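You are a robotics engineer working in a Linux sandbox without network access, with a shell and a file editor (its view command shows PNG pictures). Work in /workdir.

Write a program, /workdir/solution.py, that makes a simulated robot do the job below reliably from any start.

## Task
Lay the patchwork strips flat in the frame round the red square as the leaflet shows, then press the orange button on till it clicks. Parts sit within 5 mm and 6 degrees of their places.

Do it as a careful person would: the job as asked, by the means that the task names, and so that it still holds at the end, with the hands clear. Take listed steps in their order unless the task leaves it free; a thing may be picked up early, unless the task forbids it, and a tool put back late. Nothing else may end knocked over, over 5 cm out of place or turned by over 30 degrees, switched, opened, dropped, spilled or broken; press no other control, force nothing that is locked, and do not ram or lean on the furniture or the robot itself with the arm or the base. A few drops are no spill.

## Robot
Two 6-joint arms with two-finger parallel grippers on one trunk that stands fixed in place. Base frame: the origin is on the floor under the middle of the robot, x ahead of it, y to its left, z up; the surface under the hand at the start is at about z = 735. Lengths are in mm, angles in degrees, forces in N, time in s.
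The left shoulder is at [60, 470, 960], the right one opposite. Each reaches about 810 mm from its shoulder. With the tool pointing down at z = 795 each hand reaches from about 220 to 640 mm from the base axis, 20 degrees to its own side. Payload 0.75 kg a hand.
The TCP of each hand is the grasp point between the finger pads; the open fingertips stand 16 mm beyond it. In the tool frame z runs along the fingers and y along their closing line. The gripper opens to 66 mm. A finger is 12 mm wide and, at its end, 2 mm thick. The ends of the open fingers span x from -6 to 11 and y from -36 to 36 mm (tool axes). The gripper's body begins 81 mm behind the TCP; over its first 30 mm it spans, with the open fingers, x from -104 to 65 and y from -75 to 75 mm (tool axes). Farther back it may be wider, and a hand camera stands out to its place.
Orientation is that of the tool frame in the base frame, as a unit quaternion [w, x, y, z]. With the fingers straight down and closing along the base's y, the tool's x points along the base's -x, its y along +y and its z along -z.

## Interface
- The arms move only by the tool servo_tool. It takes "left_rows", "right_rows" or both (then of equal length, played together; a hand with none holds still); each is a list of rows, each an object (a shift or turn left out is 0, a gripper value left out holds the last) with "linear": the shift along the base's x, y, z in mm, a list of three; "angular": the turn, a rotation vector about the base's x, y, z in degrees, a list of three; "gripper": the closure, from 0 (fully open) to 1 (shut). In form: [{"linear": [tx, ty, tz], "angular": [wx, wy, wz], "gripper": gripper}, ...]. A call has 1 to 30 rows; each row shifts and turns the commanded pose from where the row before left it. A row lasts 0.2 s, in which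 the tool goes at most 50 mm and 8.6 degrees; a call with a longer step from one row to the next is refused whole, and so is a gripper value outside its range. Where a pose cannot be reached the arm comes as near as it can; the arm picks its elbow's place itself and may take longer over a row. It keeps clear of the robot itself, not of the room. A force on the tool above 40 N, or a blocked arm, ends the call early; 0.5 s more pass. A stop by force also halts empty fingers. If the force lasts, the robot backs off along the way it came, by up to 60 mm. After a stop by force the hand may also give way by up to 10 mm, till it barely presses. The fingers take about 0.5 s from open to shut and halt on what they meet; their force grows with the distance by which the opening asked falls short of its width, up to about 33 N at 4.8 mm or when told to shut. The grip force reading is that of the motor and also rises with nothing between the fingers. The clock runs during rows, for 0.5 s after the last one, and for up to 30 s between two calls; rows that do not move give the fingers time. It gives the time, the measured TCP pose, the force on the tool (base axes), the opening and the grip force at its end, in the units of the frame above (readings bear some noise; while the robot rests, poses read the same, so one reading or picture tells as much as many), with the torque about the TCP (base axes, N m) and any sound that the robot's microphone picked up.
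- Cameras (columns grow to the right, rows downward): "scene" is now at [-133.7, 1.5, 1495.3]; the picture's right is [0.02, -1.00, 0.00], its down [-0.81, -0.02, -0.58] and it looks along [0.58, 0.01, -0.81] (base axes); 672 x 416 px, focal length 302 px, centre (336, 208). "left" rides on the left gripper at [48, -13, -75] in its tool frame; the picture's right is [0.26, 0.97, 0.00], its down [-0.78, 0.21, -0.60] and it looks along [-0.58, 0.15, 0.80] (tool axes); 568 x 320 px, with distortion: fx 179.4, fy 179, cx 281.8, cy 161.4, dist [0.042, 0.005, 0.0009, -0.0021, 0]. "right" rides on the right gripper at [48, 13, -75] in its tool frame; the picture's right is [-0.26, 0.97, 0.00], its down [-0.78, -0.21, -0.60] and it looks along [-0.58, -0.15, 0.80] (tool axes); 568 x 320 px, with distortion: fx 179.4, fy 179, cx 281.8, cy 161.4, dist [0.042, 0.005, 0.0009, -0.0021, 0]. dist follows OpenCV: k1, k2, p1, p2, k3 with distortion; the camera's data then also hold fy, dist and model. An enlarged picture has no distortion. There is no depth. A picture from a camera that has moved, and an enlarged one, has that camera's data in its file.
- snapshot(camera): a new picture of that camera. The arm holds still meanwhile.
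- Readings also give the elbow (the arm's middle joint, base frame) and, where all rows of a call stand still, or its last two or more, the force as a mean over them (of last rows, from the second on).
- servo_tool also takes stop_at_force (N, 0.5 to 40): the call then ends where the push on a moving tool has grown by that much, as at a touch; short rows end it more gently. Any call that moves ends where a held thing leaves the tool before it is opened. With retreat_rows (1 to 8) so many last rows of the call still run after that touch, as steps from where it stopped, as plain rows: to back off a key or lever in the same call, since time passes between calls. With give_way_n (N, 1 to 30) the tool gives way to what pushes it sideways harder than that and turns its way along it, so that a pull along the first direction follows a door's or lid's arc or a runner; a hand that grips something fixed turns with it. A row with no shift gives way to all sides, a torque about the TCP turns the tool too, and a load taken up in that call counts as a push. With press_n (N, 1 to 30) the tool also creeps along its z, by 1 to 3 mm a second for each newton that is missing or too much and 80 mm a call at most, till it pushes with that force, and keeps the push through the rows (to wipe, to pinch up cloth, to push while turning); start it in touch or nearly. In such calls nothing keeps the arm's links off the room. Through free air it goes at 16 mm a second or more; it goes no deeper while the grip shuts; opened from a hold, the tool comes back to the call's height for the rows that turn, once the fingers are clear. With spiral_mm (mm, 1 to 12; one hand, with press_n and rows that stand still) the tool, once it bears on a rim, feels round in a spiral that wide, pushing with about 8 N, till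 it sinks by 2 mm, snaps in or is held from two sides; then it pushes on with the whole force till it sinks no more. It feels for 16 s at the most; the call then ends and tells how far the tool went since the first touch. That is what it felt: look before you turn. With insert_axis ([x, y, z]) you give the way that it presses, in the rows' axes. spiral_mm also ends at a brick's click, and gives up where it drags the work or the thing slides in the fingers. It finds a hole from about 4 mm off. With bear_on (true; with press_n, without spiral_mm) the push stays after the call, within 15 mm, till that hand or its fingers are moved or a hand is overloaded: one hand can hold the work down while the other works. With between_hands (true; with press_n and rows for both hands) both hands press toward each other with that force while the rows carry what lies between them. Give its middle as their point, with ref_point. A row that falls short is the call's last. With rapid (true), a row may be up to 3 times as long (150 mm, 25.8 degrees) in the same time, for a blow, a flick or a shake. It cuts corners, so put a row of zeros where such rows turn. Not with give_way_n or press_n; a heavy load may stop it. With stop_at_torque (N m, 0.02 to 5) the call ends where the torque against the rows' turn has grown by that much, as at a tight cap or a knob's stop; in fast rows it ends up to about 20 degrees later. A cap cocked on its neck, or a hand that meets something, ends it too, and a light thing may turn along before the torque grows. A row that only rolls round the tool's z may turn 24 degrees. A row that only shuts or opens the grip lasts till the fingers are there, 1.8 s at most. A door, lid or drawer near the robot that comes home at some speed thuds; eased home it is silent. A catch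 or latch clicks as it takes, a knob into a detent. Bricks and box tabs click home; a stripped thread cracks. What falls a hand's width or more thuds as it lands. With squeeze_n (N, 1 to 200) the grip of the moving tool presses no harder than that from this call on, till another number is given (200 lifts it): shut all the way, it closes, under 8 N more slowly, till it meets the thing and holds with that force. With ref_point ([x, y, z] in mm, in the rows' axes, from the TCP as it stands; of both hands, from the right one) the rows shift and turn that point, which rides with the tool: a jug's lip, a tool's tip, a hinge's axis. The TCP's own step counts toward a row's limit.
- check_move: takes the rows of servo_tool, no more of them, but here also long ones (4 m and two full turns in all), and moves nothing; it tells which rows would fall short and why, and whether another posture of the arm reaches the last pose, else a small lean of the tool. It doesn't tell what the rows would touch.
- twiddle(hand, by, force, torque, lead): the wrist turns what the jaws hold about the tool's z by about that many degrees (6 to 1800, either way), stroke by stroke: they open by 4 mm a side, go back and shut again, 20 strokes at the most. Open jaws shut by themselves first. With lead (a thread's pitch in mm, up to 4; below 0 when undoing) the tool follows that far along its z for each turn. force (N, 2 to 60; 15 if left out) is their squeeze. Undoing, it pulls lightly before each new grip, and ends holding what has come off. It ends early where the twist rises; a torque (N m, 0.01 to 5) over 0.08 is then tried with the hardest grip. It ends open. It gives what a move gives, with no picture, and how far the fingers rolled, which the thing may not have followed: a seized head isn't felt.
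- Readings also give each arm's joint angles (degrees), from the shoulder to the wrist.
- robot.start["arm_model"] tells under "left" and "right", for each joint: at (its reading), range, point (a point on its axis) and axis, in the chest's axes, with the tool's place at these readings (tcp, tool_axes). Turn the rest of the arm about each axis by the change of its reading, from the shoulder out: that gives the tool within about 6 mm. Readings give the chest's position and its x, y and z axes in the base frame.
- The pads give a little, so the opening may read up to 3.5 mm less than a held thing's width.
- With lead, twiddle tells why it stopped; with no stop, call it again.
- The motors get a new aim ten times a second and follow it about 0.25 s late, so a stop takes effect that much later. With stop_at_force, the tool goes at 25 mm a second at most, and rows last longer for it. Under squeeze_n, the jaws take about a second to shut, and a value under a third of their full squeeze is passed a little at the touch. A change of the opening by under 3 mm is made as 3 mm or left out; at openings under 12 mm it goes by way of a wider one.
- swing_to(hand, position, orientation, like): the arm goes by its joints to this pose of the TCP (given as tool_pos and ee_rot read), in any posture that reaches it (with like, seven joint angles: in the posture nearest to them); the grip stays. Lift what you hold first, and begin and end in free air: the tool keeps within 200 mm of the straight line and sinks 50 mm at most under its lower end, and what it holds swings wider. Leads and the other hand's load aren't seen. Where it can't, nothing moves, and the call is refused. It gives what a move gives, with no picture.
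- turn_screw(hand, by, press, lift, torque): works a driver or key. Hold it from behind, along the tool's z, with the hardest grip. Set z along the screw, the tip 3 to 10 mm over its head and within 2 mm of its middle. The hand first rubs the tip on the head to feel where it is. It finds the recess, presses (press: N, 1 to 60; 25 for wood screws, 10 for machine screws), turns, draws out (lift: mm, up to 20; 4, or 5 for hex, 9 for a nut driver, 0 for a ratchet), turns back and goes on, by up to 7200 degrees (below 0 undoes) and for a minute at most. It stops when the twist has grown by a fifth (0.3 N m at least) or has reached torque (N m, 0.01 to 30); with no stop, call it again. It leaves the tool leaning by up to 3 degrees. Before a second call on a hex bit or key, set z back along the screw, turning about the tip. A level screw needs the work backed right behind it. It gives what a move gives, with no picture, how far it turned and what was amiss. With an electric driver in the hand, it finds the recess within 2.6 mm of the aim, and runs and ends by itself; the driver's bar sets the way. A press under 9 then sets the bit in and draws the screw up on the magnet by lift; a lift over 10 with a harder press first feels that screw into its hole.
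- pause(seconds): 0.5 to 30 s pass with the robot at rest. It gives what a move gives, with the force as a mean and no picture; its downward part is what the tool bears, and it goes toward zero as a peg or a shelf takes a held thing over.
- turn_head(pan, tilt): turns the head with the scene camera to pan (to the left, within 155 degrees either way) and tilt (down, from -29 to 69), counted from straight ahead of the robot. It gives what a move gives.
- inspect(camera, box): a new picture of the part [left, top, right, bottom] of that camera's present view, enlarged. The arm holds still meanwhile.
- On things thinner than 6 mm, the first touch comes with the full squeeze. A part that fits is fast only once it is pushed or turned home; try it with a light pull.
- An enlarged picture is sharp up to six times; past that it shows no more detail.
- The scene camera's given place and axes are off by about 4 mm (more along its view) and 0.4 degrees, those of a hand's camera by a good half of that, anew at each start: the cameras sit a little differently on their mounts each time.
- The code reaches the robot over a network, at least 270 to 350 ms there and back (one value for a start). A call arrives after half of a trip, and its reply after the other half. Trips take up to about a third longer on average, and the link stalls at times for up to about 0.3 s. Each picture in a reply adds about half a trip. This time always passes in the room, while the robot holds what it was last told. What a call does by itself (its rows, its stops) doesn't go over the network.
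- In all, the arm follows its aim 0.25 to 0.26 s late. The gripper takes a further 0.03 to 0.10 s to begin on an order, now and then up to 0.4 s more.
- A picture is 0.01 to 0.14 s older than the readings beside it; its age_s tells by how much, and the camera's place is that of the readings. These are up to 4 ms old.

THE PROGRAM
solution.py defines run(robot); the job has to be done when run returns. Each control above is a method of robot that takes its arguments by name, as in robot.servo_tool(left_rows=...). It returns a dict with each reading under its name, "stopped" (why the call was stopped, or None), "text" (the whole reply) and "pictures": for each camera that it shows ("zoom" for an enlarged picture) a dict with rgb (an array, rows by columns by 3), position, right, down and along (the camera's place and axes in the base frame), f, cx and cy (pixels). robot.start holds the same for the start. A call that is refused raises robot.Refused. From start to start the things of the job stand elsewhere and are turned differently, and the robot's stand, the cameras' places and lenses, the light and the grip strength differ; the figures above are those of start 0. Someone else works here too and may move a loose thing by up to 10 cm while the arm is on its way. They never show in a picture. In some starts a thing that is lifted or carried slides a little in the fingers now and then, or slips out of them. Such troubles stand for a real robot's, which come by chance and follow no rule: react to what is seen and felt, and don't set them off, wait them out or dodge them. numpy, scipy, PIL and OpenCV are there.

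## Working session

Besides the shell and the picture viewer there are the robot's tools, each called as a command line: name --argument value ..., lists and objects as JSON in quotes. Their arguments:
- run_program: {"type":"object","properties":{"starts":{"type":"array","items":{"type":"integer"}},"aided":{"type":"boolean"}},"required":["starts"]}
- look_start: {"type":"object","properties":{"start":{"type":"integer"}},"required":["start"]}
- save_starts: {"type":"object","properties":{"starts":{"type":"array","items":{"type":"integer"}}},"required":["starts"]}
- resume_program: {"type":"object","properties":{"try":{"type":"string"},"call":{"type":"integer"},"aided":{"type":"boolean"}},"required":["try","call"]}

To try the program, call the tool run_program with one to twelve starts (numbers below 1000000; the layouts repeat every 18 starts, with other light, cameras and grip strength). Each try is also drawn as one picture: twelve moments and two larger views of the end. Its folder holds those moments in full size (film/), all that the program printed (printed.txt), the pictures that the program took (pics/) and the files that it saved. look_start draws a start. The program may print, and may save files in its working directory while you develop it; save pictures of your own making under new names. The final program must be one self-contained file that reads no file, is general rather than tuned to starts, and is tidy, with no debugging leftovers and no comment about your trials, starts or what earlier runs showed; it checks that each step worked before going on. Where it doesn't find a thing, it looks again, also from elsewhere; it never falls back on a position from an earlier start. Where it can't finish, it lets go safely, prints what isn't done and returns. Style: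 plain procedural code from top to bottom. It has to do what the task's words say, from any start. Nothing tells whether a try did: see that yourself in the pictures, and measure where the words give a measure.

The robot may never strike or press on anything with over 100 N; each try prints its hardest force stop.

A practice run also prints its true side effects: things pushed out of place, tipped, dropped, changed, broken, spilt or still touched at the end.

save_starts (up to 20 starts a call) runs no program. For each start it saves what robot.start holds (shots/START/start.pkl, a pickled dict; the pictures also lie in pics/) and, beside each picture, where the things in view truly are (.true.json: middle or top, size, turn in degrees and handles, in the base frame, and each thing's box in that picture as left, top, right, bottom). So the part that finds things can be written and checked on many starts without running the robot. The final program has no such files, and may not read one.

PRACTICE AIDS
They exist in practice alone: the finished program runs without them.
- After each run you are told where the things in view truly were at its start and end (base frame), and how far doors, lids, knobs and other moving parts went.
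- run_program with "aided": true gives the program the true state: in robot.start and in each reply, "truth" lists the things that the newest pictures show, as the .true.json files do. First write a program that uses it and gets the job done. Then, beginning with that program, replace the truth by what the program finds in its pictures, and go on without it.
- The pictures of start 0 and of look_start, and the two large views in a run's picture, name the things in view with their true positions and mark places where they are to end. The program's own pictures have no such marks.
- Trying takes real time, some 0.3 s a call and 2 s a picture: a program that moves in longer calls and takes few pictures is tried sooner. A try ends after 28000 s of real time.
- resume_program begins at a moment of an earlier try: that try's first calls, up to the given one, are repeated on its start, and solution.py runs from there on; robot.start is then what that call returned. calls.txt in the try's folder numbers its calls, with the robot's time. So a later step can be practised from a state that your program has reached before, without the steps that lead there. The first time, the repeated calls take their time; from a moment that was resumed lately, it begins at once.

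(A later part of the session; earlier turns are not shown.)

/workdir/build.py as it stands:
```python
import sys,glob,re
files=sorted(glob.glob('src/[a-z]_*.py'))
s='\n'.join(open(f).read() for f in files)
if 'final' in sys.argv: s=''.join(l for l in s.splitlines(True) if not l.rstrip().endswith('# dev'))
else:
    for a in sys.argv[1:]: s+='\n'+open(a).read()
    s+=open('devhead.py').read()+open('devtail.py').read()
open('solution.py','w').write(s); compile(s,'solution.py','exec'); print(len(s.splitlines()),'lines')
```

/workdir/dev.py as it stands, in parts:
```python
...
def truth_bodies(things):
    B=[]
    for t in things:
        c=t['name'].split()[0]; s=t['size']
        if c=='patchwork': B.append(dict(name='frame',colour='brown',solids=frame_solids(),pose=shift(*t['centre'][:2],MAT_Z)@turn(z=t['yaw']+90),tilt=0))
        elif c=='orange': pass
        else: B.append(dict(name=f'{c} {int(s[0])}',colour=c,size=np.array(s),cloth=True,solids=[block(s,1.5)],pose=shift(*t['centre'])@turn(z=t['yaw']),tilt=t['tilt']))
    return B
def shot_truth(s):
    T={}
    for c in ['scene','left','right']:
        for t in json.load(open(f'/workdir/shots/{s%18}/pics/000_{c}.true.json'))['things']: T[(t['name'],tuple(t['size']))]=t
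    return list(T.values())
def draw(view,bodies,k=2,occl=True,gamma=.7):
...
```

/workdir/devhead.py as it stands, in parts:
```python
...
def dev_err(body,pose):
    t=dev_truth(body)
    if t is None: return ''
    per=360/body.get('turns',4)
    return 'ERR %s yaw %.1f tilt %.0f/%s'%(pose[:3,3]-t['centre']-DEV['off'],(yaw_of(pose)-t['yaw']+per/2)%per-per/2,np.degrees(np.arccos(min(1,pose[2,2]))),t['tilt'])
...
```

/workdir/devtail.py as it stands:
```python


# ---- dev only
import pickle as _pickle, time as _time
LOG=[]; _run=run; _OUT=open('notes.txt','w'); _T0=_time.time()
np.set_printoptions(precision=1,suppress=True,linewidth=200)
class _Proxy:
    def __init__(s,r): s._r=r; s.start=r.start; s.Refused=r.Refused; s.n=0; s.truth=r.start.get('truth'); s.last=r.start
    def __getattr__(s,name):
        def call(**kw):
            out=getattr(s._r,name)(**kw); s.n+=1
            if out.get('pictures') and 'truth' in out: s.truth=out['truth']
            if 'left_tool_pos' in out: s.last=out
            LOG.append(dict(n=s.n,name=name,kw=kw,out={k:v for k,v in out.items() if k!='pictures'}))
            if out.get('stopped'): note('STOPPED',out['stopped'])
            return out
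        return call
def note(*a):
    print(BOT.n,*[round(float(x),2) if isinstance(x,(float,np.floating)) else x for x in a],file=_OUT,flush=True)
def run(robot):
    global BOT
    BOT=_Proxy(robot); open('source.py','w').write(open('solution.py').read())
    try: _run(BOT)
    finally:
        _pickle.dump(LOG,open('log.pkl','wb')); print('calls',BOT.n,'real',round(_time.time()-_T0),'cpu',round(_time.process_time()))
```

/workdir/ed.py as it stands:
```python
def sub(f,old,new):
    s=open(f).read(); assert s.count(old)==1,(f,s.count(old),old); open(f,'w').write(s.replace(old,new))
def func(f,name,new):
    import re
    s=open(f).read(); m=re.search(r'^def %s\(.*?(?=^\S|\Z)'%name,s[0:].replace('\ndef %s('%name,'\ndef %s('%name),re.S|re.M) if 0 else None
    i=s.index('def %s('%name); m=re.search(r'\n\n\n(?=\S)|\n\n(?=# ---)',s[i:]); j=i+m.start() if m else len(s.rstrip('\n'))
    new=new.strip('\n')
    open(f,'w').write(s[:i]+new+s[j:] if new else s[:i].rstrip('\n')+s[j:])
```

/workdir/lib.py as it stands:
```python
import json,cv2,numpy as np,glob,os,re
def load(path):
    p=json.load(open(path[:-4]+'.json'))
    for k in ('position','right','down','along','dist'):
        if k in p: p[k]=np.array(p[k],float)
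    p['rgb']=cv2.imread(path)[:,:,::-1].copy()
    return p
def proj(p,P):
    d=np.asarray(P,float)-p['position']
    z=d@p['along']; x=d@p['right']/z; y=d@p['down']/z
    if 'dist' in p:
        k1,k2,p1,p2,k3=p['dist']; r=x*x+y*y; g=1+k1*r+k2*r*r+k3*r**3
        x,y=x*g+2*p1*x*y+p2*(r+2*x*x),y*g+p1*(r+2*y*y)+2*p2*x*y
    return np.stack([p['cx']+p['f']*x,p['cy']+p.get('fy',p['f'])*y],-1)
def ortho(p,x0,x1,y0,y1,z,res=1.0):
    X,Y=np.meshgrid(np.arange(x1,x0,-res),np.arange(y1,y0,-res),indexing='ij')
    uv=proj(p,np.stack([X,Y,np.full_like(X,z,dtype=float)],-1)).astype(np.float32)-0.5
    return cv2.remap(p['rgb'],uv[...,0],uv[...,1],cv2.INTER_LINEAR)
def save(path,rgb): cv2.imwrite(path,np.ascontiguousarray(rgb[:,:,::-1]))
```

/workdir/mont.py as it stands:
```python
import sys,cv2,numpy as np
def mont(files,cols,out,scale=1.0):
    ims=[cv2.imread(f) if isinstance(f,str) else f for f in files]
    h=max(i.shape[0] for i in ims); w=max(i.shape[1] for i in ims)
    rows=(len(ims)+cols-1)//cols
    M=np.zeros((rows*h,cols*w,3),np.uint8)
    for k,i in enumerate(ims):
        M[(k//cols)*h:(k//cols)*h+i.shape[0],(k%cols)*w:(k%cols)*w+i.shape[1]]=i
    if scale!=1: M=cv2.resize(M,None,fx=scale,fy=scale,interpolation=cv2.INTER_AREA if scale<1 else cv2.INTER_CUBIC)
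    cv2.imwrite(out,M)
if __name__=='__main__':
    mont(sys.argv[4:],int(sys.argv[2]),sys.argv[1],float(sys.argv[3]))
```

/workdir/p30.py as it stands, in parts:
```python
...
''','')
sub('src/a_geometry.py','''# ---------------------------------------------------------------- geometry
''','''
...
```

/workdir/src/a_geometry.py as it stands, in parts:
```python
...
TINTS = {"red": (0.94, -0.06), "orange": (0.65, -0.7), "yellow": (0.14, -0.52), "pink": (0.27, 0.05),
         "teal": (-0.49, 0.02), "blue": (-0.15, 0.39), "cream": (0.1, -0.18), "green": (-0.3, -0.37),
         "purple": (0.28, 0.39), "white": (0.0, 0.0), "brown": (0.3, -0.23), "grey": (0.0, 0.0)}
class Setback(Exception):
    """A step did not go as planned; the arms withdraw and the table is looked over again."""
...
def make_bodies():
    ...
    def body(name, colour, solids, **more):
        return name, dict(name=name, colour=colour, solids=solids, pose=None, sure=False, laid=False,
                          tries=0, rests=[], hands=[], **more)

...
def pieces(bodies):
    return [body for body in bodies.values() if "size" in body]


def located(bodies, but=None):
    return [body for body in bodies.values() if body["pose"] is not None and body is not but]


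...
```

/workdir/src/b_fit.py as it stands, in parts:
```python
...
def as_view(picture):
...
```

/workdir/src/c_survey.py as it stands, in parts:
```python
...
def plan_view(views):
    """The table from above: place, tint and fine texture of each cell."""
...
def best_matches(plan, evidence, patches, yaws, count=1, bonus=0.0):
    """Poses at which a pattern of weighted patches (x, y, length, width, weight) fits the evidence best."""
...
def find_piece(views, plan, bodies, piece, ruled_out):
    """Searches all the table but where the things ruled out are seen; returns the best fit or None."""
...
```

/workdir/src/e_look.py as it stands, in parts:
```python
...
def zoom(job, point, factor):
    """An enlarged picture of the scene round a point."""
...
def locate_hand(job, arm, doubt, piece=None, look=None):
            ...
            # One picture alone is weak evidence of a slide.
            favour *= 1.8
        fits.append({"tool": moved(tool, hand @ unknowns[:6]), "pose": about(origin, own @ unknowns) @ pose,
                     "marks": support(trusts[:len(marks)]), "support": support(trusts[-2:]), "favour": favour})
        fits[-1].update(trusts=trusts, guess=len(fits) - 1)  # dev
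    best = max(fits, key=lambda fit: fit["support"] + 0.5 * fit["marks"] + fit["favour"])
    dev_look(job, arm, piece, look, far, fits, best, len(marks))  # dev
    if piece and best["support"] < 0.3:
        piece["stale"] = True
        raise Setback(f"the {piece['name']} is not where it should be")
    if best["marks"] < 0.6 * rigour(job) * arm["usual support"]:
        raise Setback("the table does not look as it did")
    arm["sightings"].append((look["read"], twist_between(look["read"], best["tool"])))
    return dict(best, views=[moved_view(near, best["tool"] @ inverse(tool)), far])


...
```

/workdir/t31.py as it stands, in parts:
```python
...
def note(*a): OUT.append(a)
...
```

```bash
cd /workdir && cat src/c_survey.py; ls runs/007_start11/pics | head -8
```

```text
# ---------------------------------------------------------------- finding things on the table

CELL = 2.5             # mm per cell of the plan view


def flat_spread(shift_mm, turn_deg):
    return np.diag([shift_mm, shift_mm, 0.0, 0.0, 0.0, turn_deg])


def own_spread(pose, shifts, turns):
    """A spread given in the axes of the pose."""
    return np.kron(np.eye(2), pose[:3, :3]) @ np.diag([*shifts, *turns])


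def recentred(spread, pose, origin):
    """A spread of twists about the pose's origin, written as twists about another."""
    return np.r_[spread[:3] + np.cross(np.radians(spread[3:].T), origin - pose[:3, 3]).T, spread[3:]]


def plan_view(views):
    """The table from above: place, tint and fine texture of each cell."""
    fine = np.mgrid[190:880:CELL / 2, -680:680:CELL / 2, MAT_Z + 8:MAT_Z + 9][..., 0].transpose(1, 2, 0)
    colours = np.full(fine.shape, np.nan, np.float32)
    for view in views:
        colours = np.where(np.isnan(colours), colours_at(view, fine), colours)
    seen = ndimage.binary_erosion(np.isfinite(colours[..., 0]), iterations=4)
    colours = np.nan_to_num(colours)
    light = ndimage.gaussian_filter(tint(colours)[..., 2], 0.5)
    detail = ndimage.uniform_filter(abs(light - ndimage.median_filter(light, 7)), 3)
    detail = ndimage.median_filter(detail[::2, ::2], 5)
    grain = np.percentile(detail[seen[::2, ::2]], 25)
    texture = (detail - 1.3 * grain) / (0.006 + 0.7 * grain)
    tints = tint(cv2.GaussianBlur(colours, (0, 0), 1.3))[::2, ::2]
    tints[..., :2] -= views[0]["grey"]
    return {"points": fine[::2, ::2], "tints": tints, "texture": texture, "seen": seen[::2, ::2]}


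def filled(values, known):
    """The values, with the nearest known one in each cell that is not known."""
    return values[tuple(ndimage.distance_transform_edt(~known, return_distances=False, return_indices=True))]


def likeness(plan, colour):
    """How much each cell looks like the colour, be it paled by bright light or deepened by shade."""
    tints, own = plan["tints"][..., :2], np.array(TINTS[colour])
    size = np.linalg.norm(own)
    if size == 0:
        return bell(np.linalg.norm(tints, axis=-1), 0.11) * plan["seen"]
    share = tints @ own / size ** 2
    aside = np.linalg.norm(tints - share[..., None] * own, axis=-1)
    return bell(aside, 0.04 + 0.14 * size) * ramp(share, 0.25, 0.65) * ramp(share, 2.0, 1.45) * plan["seen"]


def best_matches(plan, evidence, patches, yaws, count=1, bonus=0.0):
    """Poses at which a pattern of weighted patches (x, y, length, width, weight) fits the evidence best."""
    radius = int(max(np.hypot(abs(x) + a / 2, abs(y) + b / 2) for x, y, a, b, _ in patches) / CELL) + 1
    cells = np.mgrid[-radius:radius + 1, -radius:radius + 1, 0:1][..., 0].transpose(1, 2, 0) * CELL
    scores = []
    for yaw in yaws:
        local = apply(turn(z=-yaw), cells)
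        kernel = np.zeros(local.shape[:2])
        for x, y, a, b, weight in patches:
            patch = ramp((abs(local[..., :2] - [x, y]) - [a / 2, b / 2]).max(-1), CELL / 2, -CELL / 2)
            kernel += weight * patch / patch.sum()
        scores.append(cv2.filter2D(evidence.astype(np.float32), -1, kernel, borderType=cv2.BORDER_CONSTANT))
    score, yaw = np.max(scores, 0) + bonus, np.array(yaws)[np.argmax(scores, 0)]
    found = []
    for _ in range(count):
        at = np.unravel_index(score.argmax(), score.shape)
        found.append((score[at], shift(*plan["points"][at][:2], MAT_Z) @ turn(z=yaw[at])))
        score[np.linalg.norm(plan["points"] - plan["points"][at], axis=-1) < 22] = -9
    return found


def find_mat(views, plan, bodies):
    """Finds the dark mat, and returns the correction of the scene camera that its known shape gives."""
    mat, (a, b) = bodies["mat"], MAT
    light = filled(plan["tints"][..., 2], plan["seen"])
    relief = np.clip(light - ndimage.gaussian_filter(light, 6), -0.06, 0.06)
    border = [patch for side in (-1, 1) for out in (-1, 1) for patch in
              [(0, side * (b / 2 + 7 * out), a, 12, out),
               *((side * (a / 2 + 7 * out), end * (b / 2 - 80), 12, 160, 0.7 * out) for end in (-1, 1))]]
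    eye, spread = views[0]["pose"][:3, 3], np.diag([4, 4, 5, 0.3, 0.3, 0.3])
    fits = []
    for score, pose in best_matches(plan, relief * plan["seen"], border, np.arange(-12, 12.1, 1.0), 4):
        pose = on_level(views[0], pose @ shift(z=8), MAT_Z)
        slide = recentred(flat_spread(7, 0.7), pose, eye)
        unknowns, trusts = fit_edges([(view, dict(mat, pose=pose), np.c_[-spread, slide]) for view in views], [], eye)
        agreement = min(support([trust]) for trust in trusts)
        fits.append((score * agreement, about(eye, slide @ unknowns[6:]) @ pose, unknowns[:6], agreement))
    note("mats", [(round(float(f[0] / f[3]), 2), round(float(f[3]), 2)) for f in fits])  # dev
    _, pose, unknowns, agreement = max(fits, key=lambda fit: fit[0])
    mat.update(pose=pose, sure=True)
    return about(eye, spread @ unknowns), agreement


def mat_grey(view, bodies):
    """The tint of the bare mat in a picture, or None if too little of it shows."""
    points = apply(bodies["mat"]["pose"], np.mgrid[-170:171:10, -430:431:10, 0:1].reshape(3, -1).T)
    points = points[np.isfinite(colours_at(view, points)[:, 0])]
    if bodies["frame"]["pose"] is not None:
        points = points[beyond(bodies["frame"], OUTER, points) > 10]
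    points = points[~hidden(view["pose"][:3, 3], points, located(bodies) + view["covers"])]
    return np.median(tint(colours_at(view, points)), 0)[:2] if len(points) > 60 else None


def find_frame(views, plan, bodies):
    frame = bodies["frame"]
    walls = [patch for side in (-1, 1) for patch in
             ((side * 108, 0, 14, 230, 0.25), (0, side * 108, 230, 14, 0.25),
              (side * 135, 0, 12, 230, -0.15), (0, side * 130, 230, 12, -0.15))]
    off_mat = beyond(bodies["mat"], MAT / 2, plan["points"]) > 0
    _, pose = best_matches(plan, likeness(plan, "brown"), walls, np.arange(-44, 45, 2), bonus=-1.0 * off_mat)[0]
    fit = fit_body(views, dict(frame, pose=pose), [], flat_spread(4, 1.5))
    if fit["support"] < 0.3:
        raise Setback("the frame is not to be seen")
    return fit["pose"]


def find_leaflet(plan, bodies):
    """The foot of the leaflet, by the two dark drawings in its lowest row."""
    behind = apply(inverse(bodies["mat"]["pose"]), plan["points"])[..., 0] - MAT[0] / 2
    light = plan["tints"][..., 2]
    dark = ramp(ndimage.maximum_filter(light, (1, 45)) - light, 0.3, 0.7) * plan["seen"] * (behind > 0)
    pattern = [(65, 0, 70, 85, 1), (60, -136, 70, 70, 1), (12, -65, 18, 220, -0.8),
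               (65, -72, 70, 35, -0.5), (65, 60, 70, 16, -0.3), (60, -195, 70, 20, -0.4)]
    return best_matches(plan, dark, pattern, np.arange(-16, 17, 2), bonus=-1.0 * (behind < 0))[0][1] @ shift(z=-6)


def on_level(view, pose, z):
    """The pose slid along the line of sight to the height z."""
    sight = pose[:3, 3] - view["pose"][:3, 3]
    return shift(*sight * (z - pose[2, 3]) / sight[2]) @ pose


def ground_height(bodies, piece, point):
    """The height of what a piece would lie on with its middle at this point."""
    below = [other["pose"][2, 3] + THICK / 2 for other in pieces(bodies) if other["name"] != piece["name"]
             and other["pose"] is not None and other["sure"] and beyond(other, other["size"][:2] / 2, point) < 3]
    if beyond(bodies["frame"], INNER, point) < 0:
        below.append(MAT_Z + FLOOR)
    return max(below + [MAT_Z if beyond(bodies["mat"], MAT / 2, point) < 0 else TABLE_Z])


def leaning_pose(bodies, piece, pose):
    """How the piece would come to rest on whatever lies below it."""
    foot, half = shift(*pose[:2, 3]) @ turn(z=yaw_of(pose)), piece["size"] / 2
    sole = np.mgrid[-1:1:41j, -1:1:15j, 0:1].reshape(3, -1).T * (half - 1.5)
    sole = sole[clearance(sole, [dict(piece, pose=np.eye(4))]) < -1]
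    levels, normal = np.arange(TABLE_Z, MAT_Z + 45), Z
    for _ in range(3):
        under = sole * np.sqrt(1 - normal ** 2) - half[2] * normal * [1, 1, 0]
        points = apply(foot, under)
        inside = clearance(points[:, None] + levels[:, None] * Z, located(bodies, but=piece)) < 0.1
        floor = np.where(beyond(bodies["frame"], OUTER, points) < 0, MAT_Z + FLOOR, TABLE_Z)
        # The lowest plane that is above all these points.
        plane = linprog(Z, -(under + Z), -np.maximum((inside * levels).max(1), floor), bounds=(None, None)).x
        normal = unit(np.r_[-plane[:2].clip(-1, 1), 1])
    tilt = np.degrees(np.arccos(normal[2])) * unit(np.cross(Z, normal))
    pose = foot @ shift(z=plane[2] + half[2] / normal[2]) @ turn(*tilt)
    return pose @ turn(z=np.degrees(np.arctan2(pose[2, 1], pose[2, 0] + 1e-3))) if piece["ring"] == 5 else pose


def loose_spread(view, piece, pose):
    """What one picture leaves open about a piece that may lean on something."""
    tip = min(8, 450 / piece["size"][0])
    spread = own_spread(pose, [2.5, 2.5, 0], [10, tip, tip / 2 + 1])
    spread[:3, 2] = 5 * unit(pose[:3, 3] - view["pose"][:3, 3])
    return spread


def corners_of(piece, pose):
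    return apply(pose, corners(-piece["size"] / 2, piece["size"] / 2))


def lies_level(bodies, piece, pose):
    """Whether a piece can lie flat there, and does not hang over the mat's edge or reach into something."""
    edge = beyond(bodies["mat"], MAT / 2, np.r_[corners_of(piece, pose), [pose[:3, 3]]])
    tipping = edge[-1] > -4 and edge.min() < 3 and beyond(bodies["frame"], INNER, pose[:3, 3]) > 0
    section = np.mgrid[-0.5:0.5:21j, -0.5:0.5:5j, -0.5:0].reshape(3, -1).T * (piece["size"] - [1, 1, 6])
    section = section[clearance(section, [dict(piece, pose=np.eye(4))]) < 0]
    certain = [body for body in located(bodies, but=piece) if body["sure"]]
    return not tipping and clearance(apply(pose, section), certain).min() > -2.9


def fit_lying(views, piece, pose, bodies):
    """Fits a piece near pose as lying flat, and failing that as lying aslant."""
    others = located(bodies, but=piece)
    length, _, thick = piece["size"]
    level = shift(*pose[:3, 3]) @ turn(z=yaw_of(pose))
    level = on_level(views[0], level, ground_height(bodies, piece, pose[:3, 3]) + thick / 2)
    flat = fit_body(views, dict(piece, pose=level), others,
                    own_spread(level, [4.5, 3, 0], [0, 0, 2 + 200 / length]))
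    flat["sure"] = flat["support"] > 0.62 and lies_level(bodies, piece, flat["pose"])
    if flat["sure"]:
        return flat
    start = on_level(views[0], flat["pose"], level[2, 3] + 4)
    if piece["ring"] == 5:
        return dict(flat, pose=leaning_pose(bodies, piece, start))
    return dict(fit_body(views, dict(piece, pose=start), others, loose_spread(views[0], piece, start)), sure=False)


def tint_error(views, piece, pose, others):
    """How far the colour seen where the piece should be is from its own, in units of what is usual."""
    points = apply(pose, np.mgrid[-0.42:0.43:0.06, -0.25:0.26:0.125, 0.2:0.3].reshape(3, -1).T * piece["size"])
    own, errors = np.array(TINTS[piece["colour"]]), []
    for view in views:
        colours = colours_at(view, points)
        colours[hidden(view["pose"][:3, 3], points + [0, 0, 5], others + view["covers"])] = np.nan
        tints = tint(colours.reshape(-1, 5, 3).mean(1))[:, :2] - view["grey"]
        errors += [e for e in np.linalg.norm(tints - own, axis=1) if np.isfinite(e)]
    return np.mean(errors) / (0.09 + 0.3 * np.linalg.norm(own)) if errors else 0.0


def find_piece(views, plan, bodies, piece, ruled_out):
    """Searches all the table but where the things ruled out are seen; returns the best fit or None."""
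    others = located(bodies, but=piece)
    length, width, _ = piece["size"]
    evidence = likeness(plan, piece["colour"])
    local = apply(inverse(bodies["mat"]["pose"]), plan["points"])
    off_mat = beyond(bodies["mat"], MAT / 2, plan["points"])
    covered = np.zeros(evidence.shape, np.uint8)
    for body in ruled_out:
        for solid in body["solids"] if body["name"] != "mat" else []:
            shadow = [on_level(views[0], shift(*p), MAT_Z + 8)[:2, 3] for p in apply(body["pose"], solid["points"])]
            cells = np.rint((shadow - plan["points"][0, 0, :2]) / CELL).astype(np.int32)
            cv2.fillConvexPoly(covered, cv2.convexHull(cells[:, ::-1].copy()), 1)
    if piece["colour"] in ("white", "cream"):
        on_wood = beyond(bodies["frame"], OUTER, plan["points"]) < 0
        bare = (off_mat < -7) & ~on_wood
        woven = ramp(plan["texture"] - on_wood, 0.3, 1.3)
        light = plan["tints"][..., 2]
        plain = bare & plan["seen"] & ~ndimage.binary_dilation(covered, iterations=4)
        usual = ndimage.median_filter(filled(light, plain), footprint=(np.indices((41, 41)) % 5).sum(0) == 0)
        evidence *= np.where(bare, ramp(light - usual, 0.15, 0.4) * (0.5 + 0.5 * woven), woven)
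    evidence = evidence * (1 - covered)
    pattern = [(0, 0, length - 2, width - 2, 1)] + [patch for side in (-1, 1) for patch in (
        (side * (length / 2 + 13), 0, 8, width - 4, -0.3), (0, side * (width / 2 + 15), length, 6, -0.25))]
    bonus = -0.15 * ramp(off_mat, 0, 100) - 1.0 * ((off_mat > 140) | (local[..., 0] < -MAT[0] / 2 - 30))
    fits = []
    matches = best_matches(plan, evidence, pattern, np.arange(0, 360 / piece["turns"], 5), 3, bonus)
    for score, pose in matches:
        if score > max(0.15, matches[0][0] - 0.3):
            fit = fit_lying(views, piece, pose @ shift(z=8), bodies)
            fit["merit"] = fit["support"] + 0.5 * score - 0.2 * tint_error(views, piece, fit["pose"], others)
            fit["score"] = score  # dev
            fits.append(fit)
    best = max(fits, key=lambda fit: fit["merit"], default=None)
    if best: best["all"] = sorted([round(f["merit"], 2) for f in fits])  # dev
    return best if best and best["merit"] > 0.45 else None

000_left.json
000_left.png
000_right.json
000_right.png
000_scene.json
000_scene.png
005_scene.json
005_scene.png
```

```bash
cd /workdir && cat > t43.py <<'E'
from dev import *
import dev; dev.note=lambda *a: None
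s=int(sys.argv[1])
fs=sorted(glob.glob(f'runs/00{4 if s<9 else 7}_start{s}/pics/*zoom.png')); fs=fs[1:] if s<9 else fs[:3]
V=[as_view(load(fs[k])) for k in (0,2,1)]
B,P,g=pickle.load(open(f'shots/{s}/W.pkl','rb'))
for v in V: v['pose']=P; v['grey']=g
mont([draw(v,located(B),1.3) for v in V[:2]],2,'pics/m.png')
print([(b['name'],b['pose'][:3,3].round()) for b in truth_bodies(shot_truth(s)) if 'cream' in b['name']])
print([(b['name'],b['pose'][:3,3].round()) for b in B.values() if 'cream' in b['name']])
E
python3 t43.py 11
```

```text
[('cream 80', array([ 625., -504.,  749.])), ('cream 180', array([575., 348., 743.]))]
[('cream 80 mm strip', array([522., 362., 747.])), ('cream 180 mm strip', array([ 640., -538.,  753.]))]
```

View /workdir/pics/m.png

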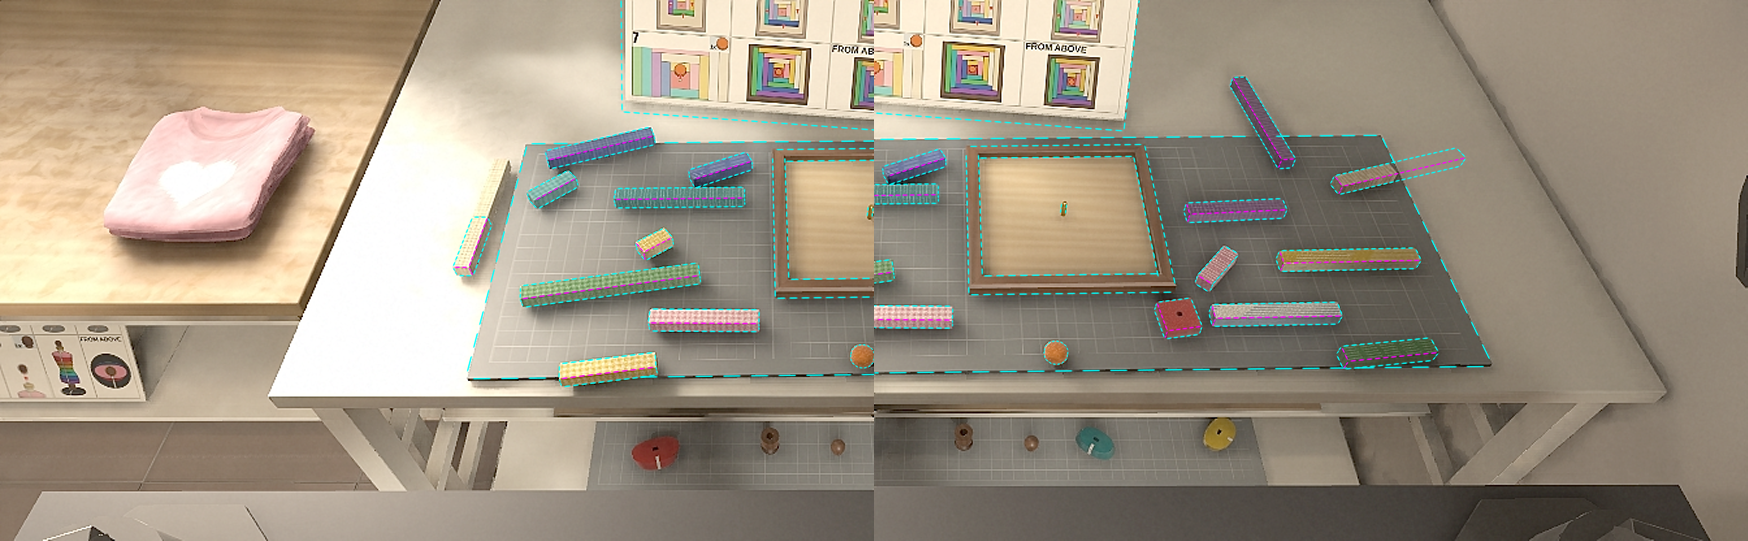

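```bash
cd /workdir && cat > e1.py <<'E'
from ed import *
C,E='src/c_survey.py','src/e_look.py'
func(E,'search','''
def search_for(views, plan, bodies, wanted):
    """Looks for the wanted pieces one after the other, and returns the merits of what is found."""
    merits = []
    for piece in wanted:
        piece["pose"] = None
    for piece in wanted:
        fits = [find_piece(views, plan, bodies, piece, located(bodies))]
        if piece["tries"] and not fits[0]["sure"]:
            # What has been in a hand may have come to lie on other pieces.
            alike = [body for body in located(bodies) if "size" not in body or body["colour"] == piece["colour"]]
            fits.append(find_piece(views, plan, bodies, piece, alike))
        fit = max(fits, key=lambda fit: fit["merit"])
        piece.update(pose=fit["pose"], sure=fit["sure"], laid=piece["laid"] and (fit["sure"] or fit["pose"] is None))
        merits.append(fit["merit"])
        if fit["merit"] and (piece["tries"] or not fit["sure"] or BOT.n > 12): note("  found", piece["name"], fit["pose"][:3, 3], fit["sure"], fit["support"], np.array(fit["all"]), dev_err(piece, fit["pose"]))  # dev
    return merits


def search(views, plan, bodies):
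    """Looks for the pieces whose poses are not known: the long ones first, and the pale ones last."""
    missing = sorted((piece for piece in pieces(bodies) if piece["pose"] is None),
                     key=lambda piece: (piece["colour"] in ("white", "cream"), -piece["size"][0]))
    found = [dict(piece, merit=merit) for merit, piece in zip(search_for(views, plan, bodies, missing), missing)]
    for colour in TINTS:
        alike = [piece for piece in found[::-1] if piece["colour"] == colour]
        merits = [piece["merit"] for piece in alike]
        # A long strip that is hard to see may have been given the spot of a shorter one of its colour.
        if len(alike) > 1 and min(merits) < 0.9:
            if sum(search_for(views, plan, bodies, [bodies[piece["name"]] for piece in alike])) < sum(merits):
                for piece in alike:
                    bodies[piece["name"]].update(piece)
''')
sub(C,'''returns the best fit or None."""''','''returns the best fit."""''')
sub(C,'''    fits = []
    matches = best_matches(plan, evidence, pattern''','''    fits = [{"pose": None, "sure": False, "merit": 0.45}]
    matches = best_matches(plan, evidence, pattern''')
sub(C,'''            fit["score"] = score  # dev
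''','''            fit["merit"] -= sum(0.15 for spot in piece["misses"] if np.linalg.norm(fit["pose"][:3, 3] - spot) < 30)
            fit["score"] = score  # dev
''')
sub(C,'''    best = max(fits, key=lambda fit: fit["merit"], default=None)
    if best: best["all"] = sorted([round(f["merit"], 2) for f in fits])  # dev
    return best if best and best["merit"] > 0.45 else None''','''    for fit in fits: fit["all"] = sorted([round(f["merit"], 2) for f in fits[1:]])  # dev
    return max(fits, key=lambda fit: fit["merit"])''')
sub(E,'if fit["merit"] and (piece','if fit["pose"] is not None and (piece')
sub(E,'''        piece["stale"] = True
        raise Setback(f"the {piece['name']} is not where''','''        piece["stale"] = True
        piece["misses"].append(piece["pose"][:3, 3])
        raise Setback(f"the {piece['name']} is not where''')
sub('src/a_geometry.py','hands=[], **more)','hands=[], misses=[], **more)')
E
python3 e1.py; grep -n "find_piece" src/*; cat dev.py | head -30
cat > t44.py <<'E'
from dev import *
import dev
class BOT: n=99
dev.BOT=BOT; dev.dev_err=lambda *a:''; dev.note=lambda *a: print(*a)
s=int(sys.argv[1])
fs=sorted(glob.glob(f'runs/00{4 if s<9 else 7}_start{s}/pics/*zoom.png')); fs=fs[1:] if s<9 else fs[:3]
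V=[as_view(load(fs[k])) for k in (0,2,1)]
B,P,g=pickle.load(open(f'shots/{s}/W.pkl','rb'))
for v in V: v['pose']=P; v['grey']=g
for p in pieces(B):
    p['misses']=[]
    if p['colour']=='cream': p['pose']=None
search(V,plan_view(V),B)
print([(b['name'],b['pose'][:3,3].round()) for b in B.values() if 'cream' in b['name']])
E
python3 t44.py 11
```

```text
src/c_survey.py:216:def find_piece(views, plan, bodies, piece, ruled_out):
src/e_look.py:322:        fits = [find_piece(views, plan, bodies, piece, located(bodies))]
src/e_look.py:326:            fits.append(find_piece(views, plan, bodies, piece, alike))
import glob,pickle,re,json,time,sys
import lib
from lib import load,save
from mont import mont
for _f in sorted(glob.glob('/workdir/src/[a-y]_*.py')): exec(compile(open(_f).read(),_f,'exec'))
np.set_printoptions(precision=2,suppress=True,linewidth=200)
def truth_bodies(things):
    B=[]
    for t in things:
        c=t['name'].split()[0]; s=t['size']
        if c=='patchwork': B.append(dict(name='frame',colour='brown',solids=frame_solids(),pose=shift(*t['centre'][:2],MAT_Z)@turn(z=t['yaw']+90),tilt=0))
        elif c=='orange': pass
        else: B.append(dict(name=f'{c} {int(s[0])}',colour=c,size=np.array(s),cloth=True,solids=[block(s,1.5)],pose=shift(*t['centre'])@turn(z=t['yaw']),tilt=t['tilt']))
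    return B
def shot_truth(s):
    T={}
    for c in ['scene','left','right']:
        for t in json.load(open(f'/workdir/shots/{s%18}/pics/000_{c}.true.json'))['things']: T[(t['name'],tuple(t['size']))]=t
    return list(T.values())
def draw(view,bodies,k=2,occl=True,gamma=.7):
    im=cv2.resize((255*(view['rgb']/255)**gamma).astype(np.uint8),None,fx=k,fy=k,interpolation=cv2.INTER_CUBIC)
    eye=view['pose'][:3,3]
    for b in bodies:
        m,h,n,cr=outline(eye,b); rim=~cr
        ok=~hidden(eye,m,[o for o in bodies if o is not b]+(view['covers'] if not any(b is c for c in view['covers']) else []),2.5) if occl else np.ones(len(m),bool)
        A=(project(view,m-h*.6)+.5)*k-.5; B=(project(view,m+h*.6)+.5)*k-.5
        for a,c,r in zip(A[ok],B[ok],rim[ok]):
            if abs(a).max()<4000 and abs(c).max()<4000: cv2.line(im,tuple((a*16).astype(int)),tuple((c*16).astype(int)),(0,255,255) if r else (255,0,255),1,cv2.LINE_AA,4)
    return im[:,:,::-1]
import kin
  found cream 180 mm strip [ 639.77 -537.68  752.81] False 0.5797163754476199 [0.6  0.64 0.71] 
  found cream 80 mm strip [522.16 362.32 746.84] False 0.6075736119657575 [0.3  0.61 0.7 ] 
  found cream 80 mm strip [ 629.24 -492.42  749.  ] True 0.9096303042469012 [1.33] 
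  found cream 180 mm strip [576.22 363.69 744.44] False 0.5187256582746536 [0.5  0.6  0.64] 
[('cream 80 mm strip', array([ 629., -492.,  749.])), ('cream 180 mm strip', array([576., 364., 744.]))]
```

```bash
cd /workdir && python3 build.py && rm -rf bak026 && cp -r src bak026 && python3 -m pyflakes solution.py 2>&1 | head; df -h /workdir | tail -1
```

```text
1987 lines
python3.13: No module named pyflakes
/dev/vda        252G  6.8G   75G   9% /
```

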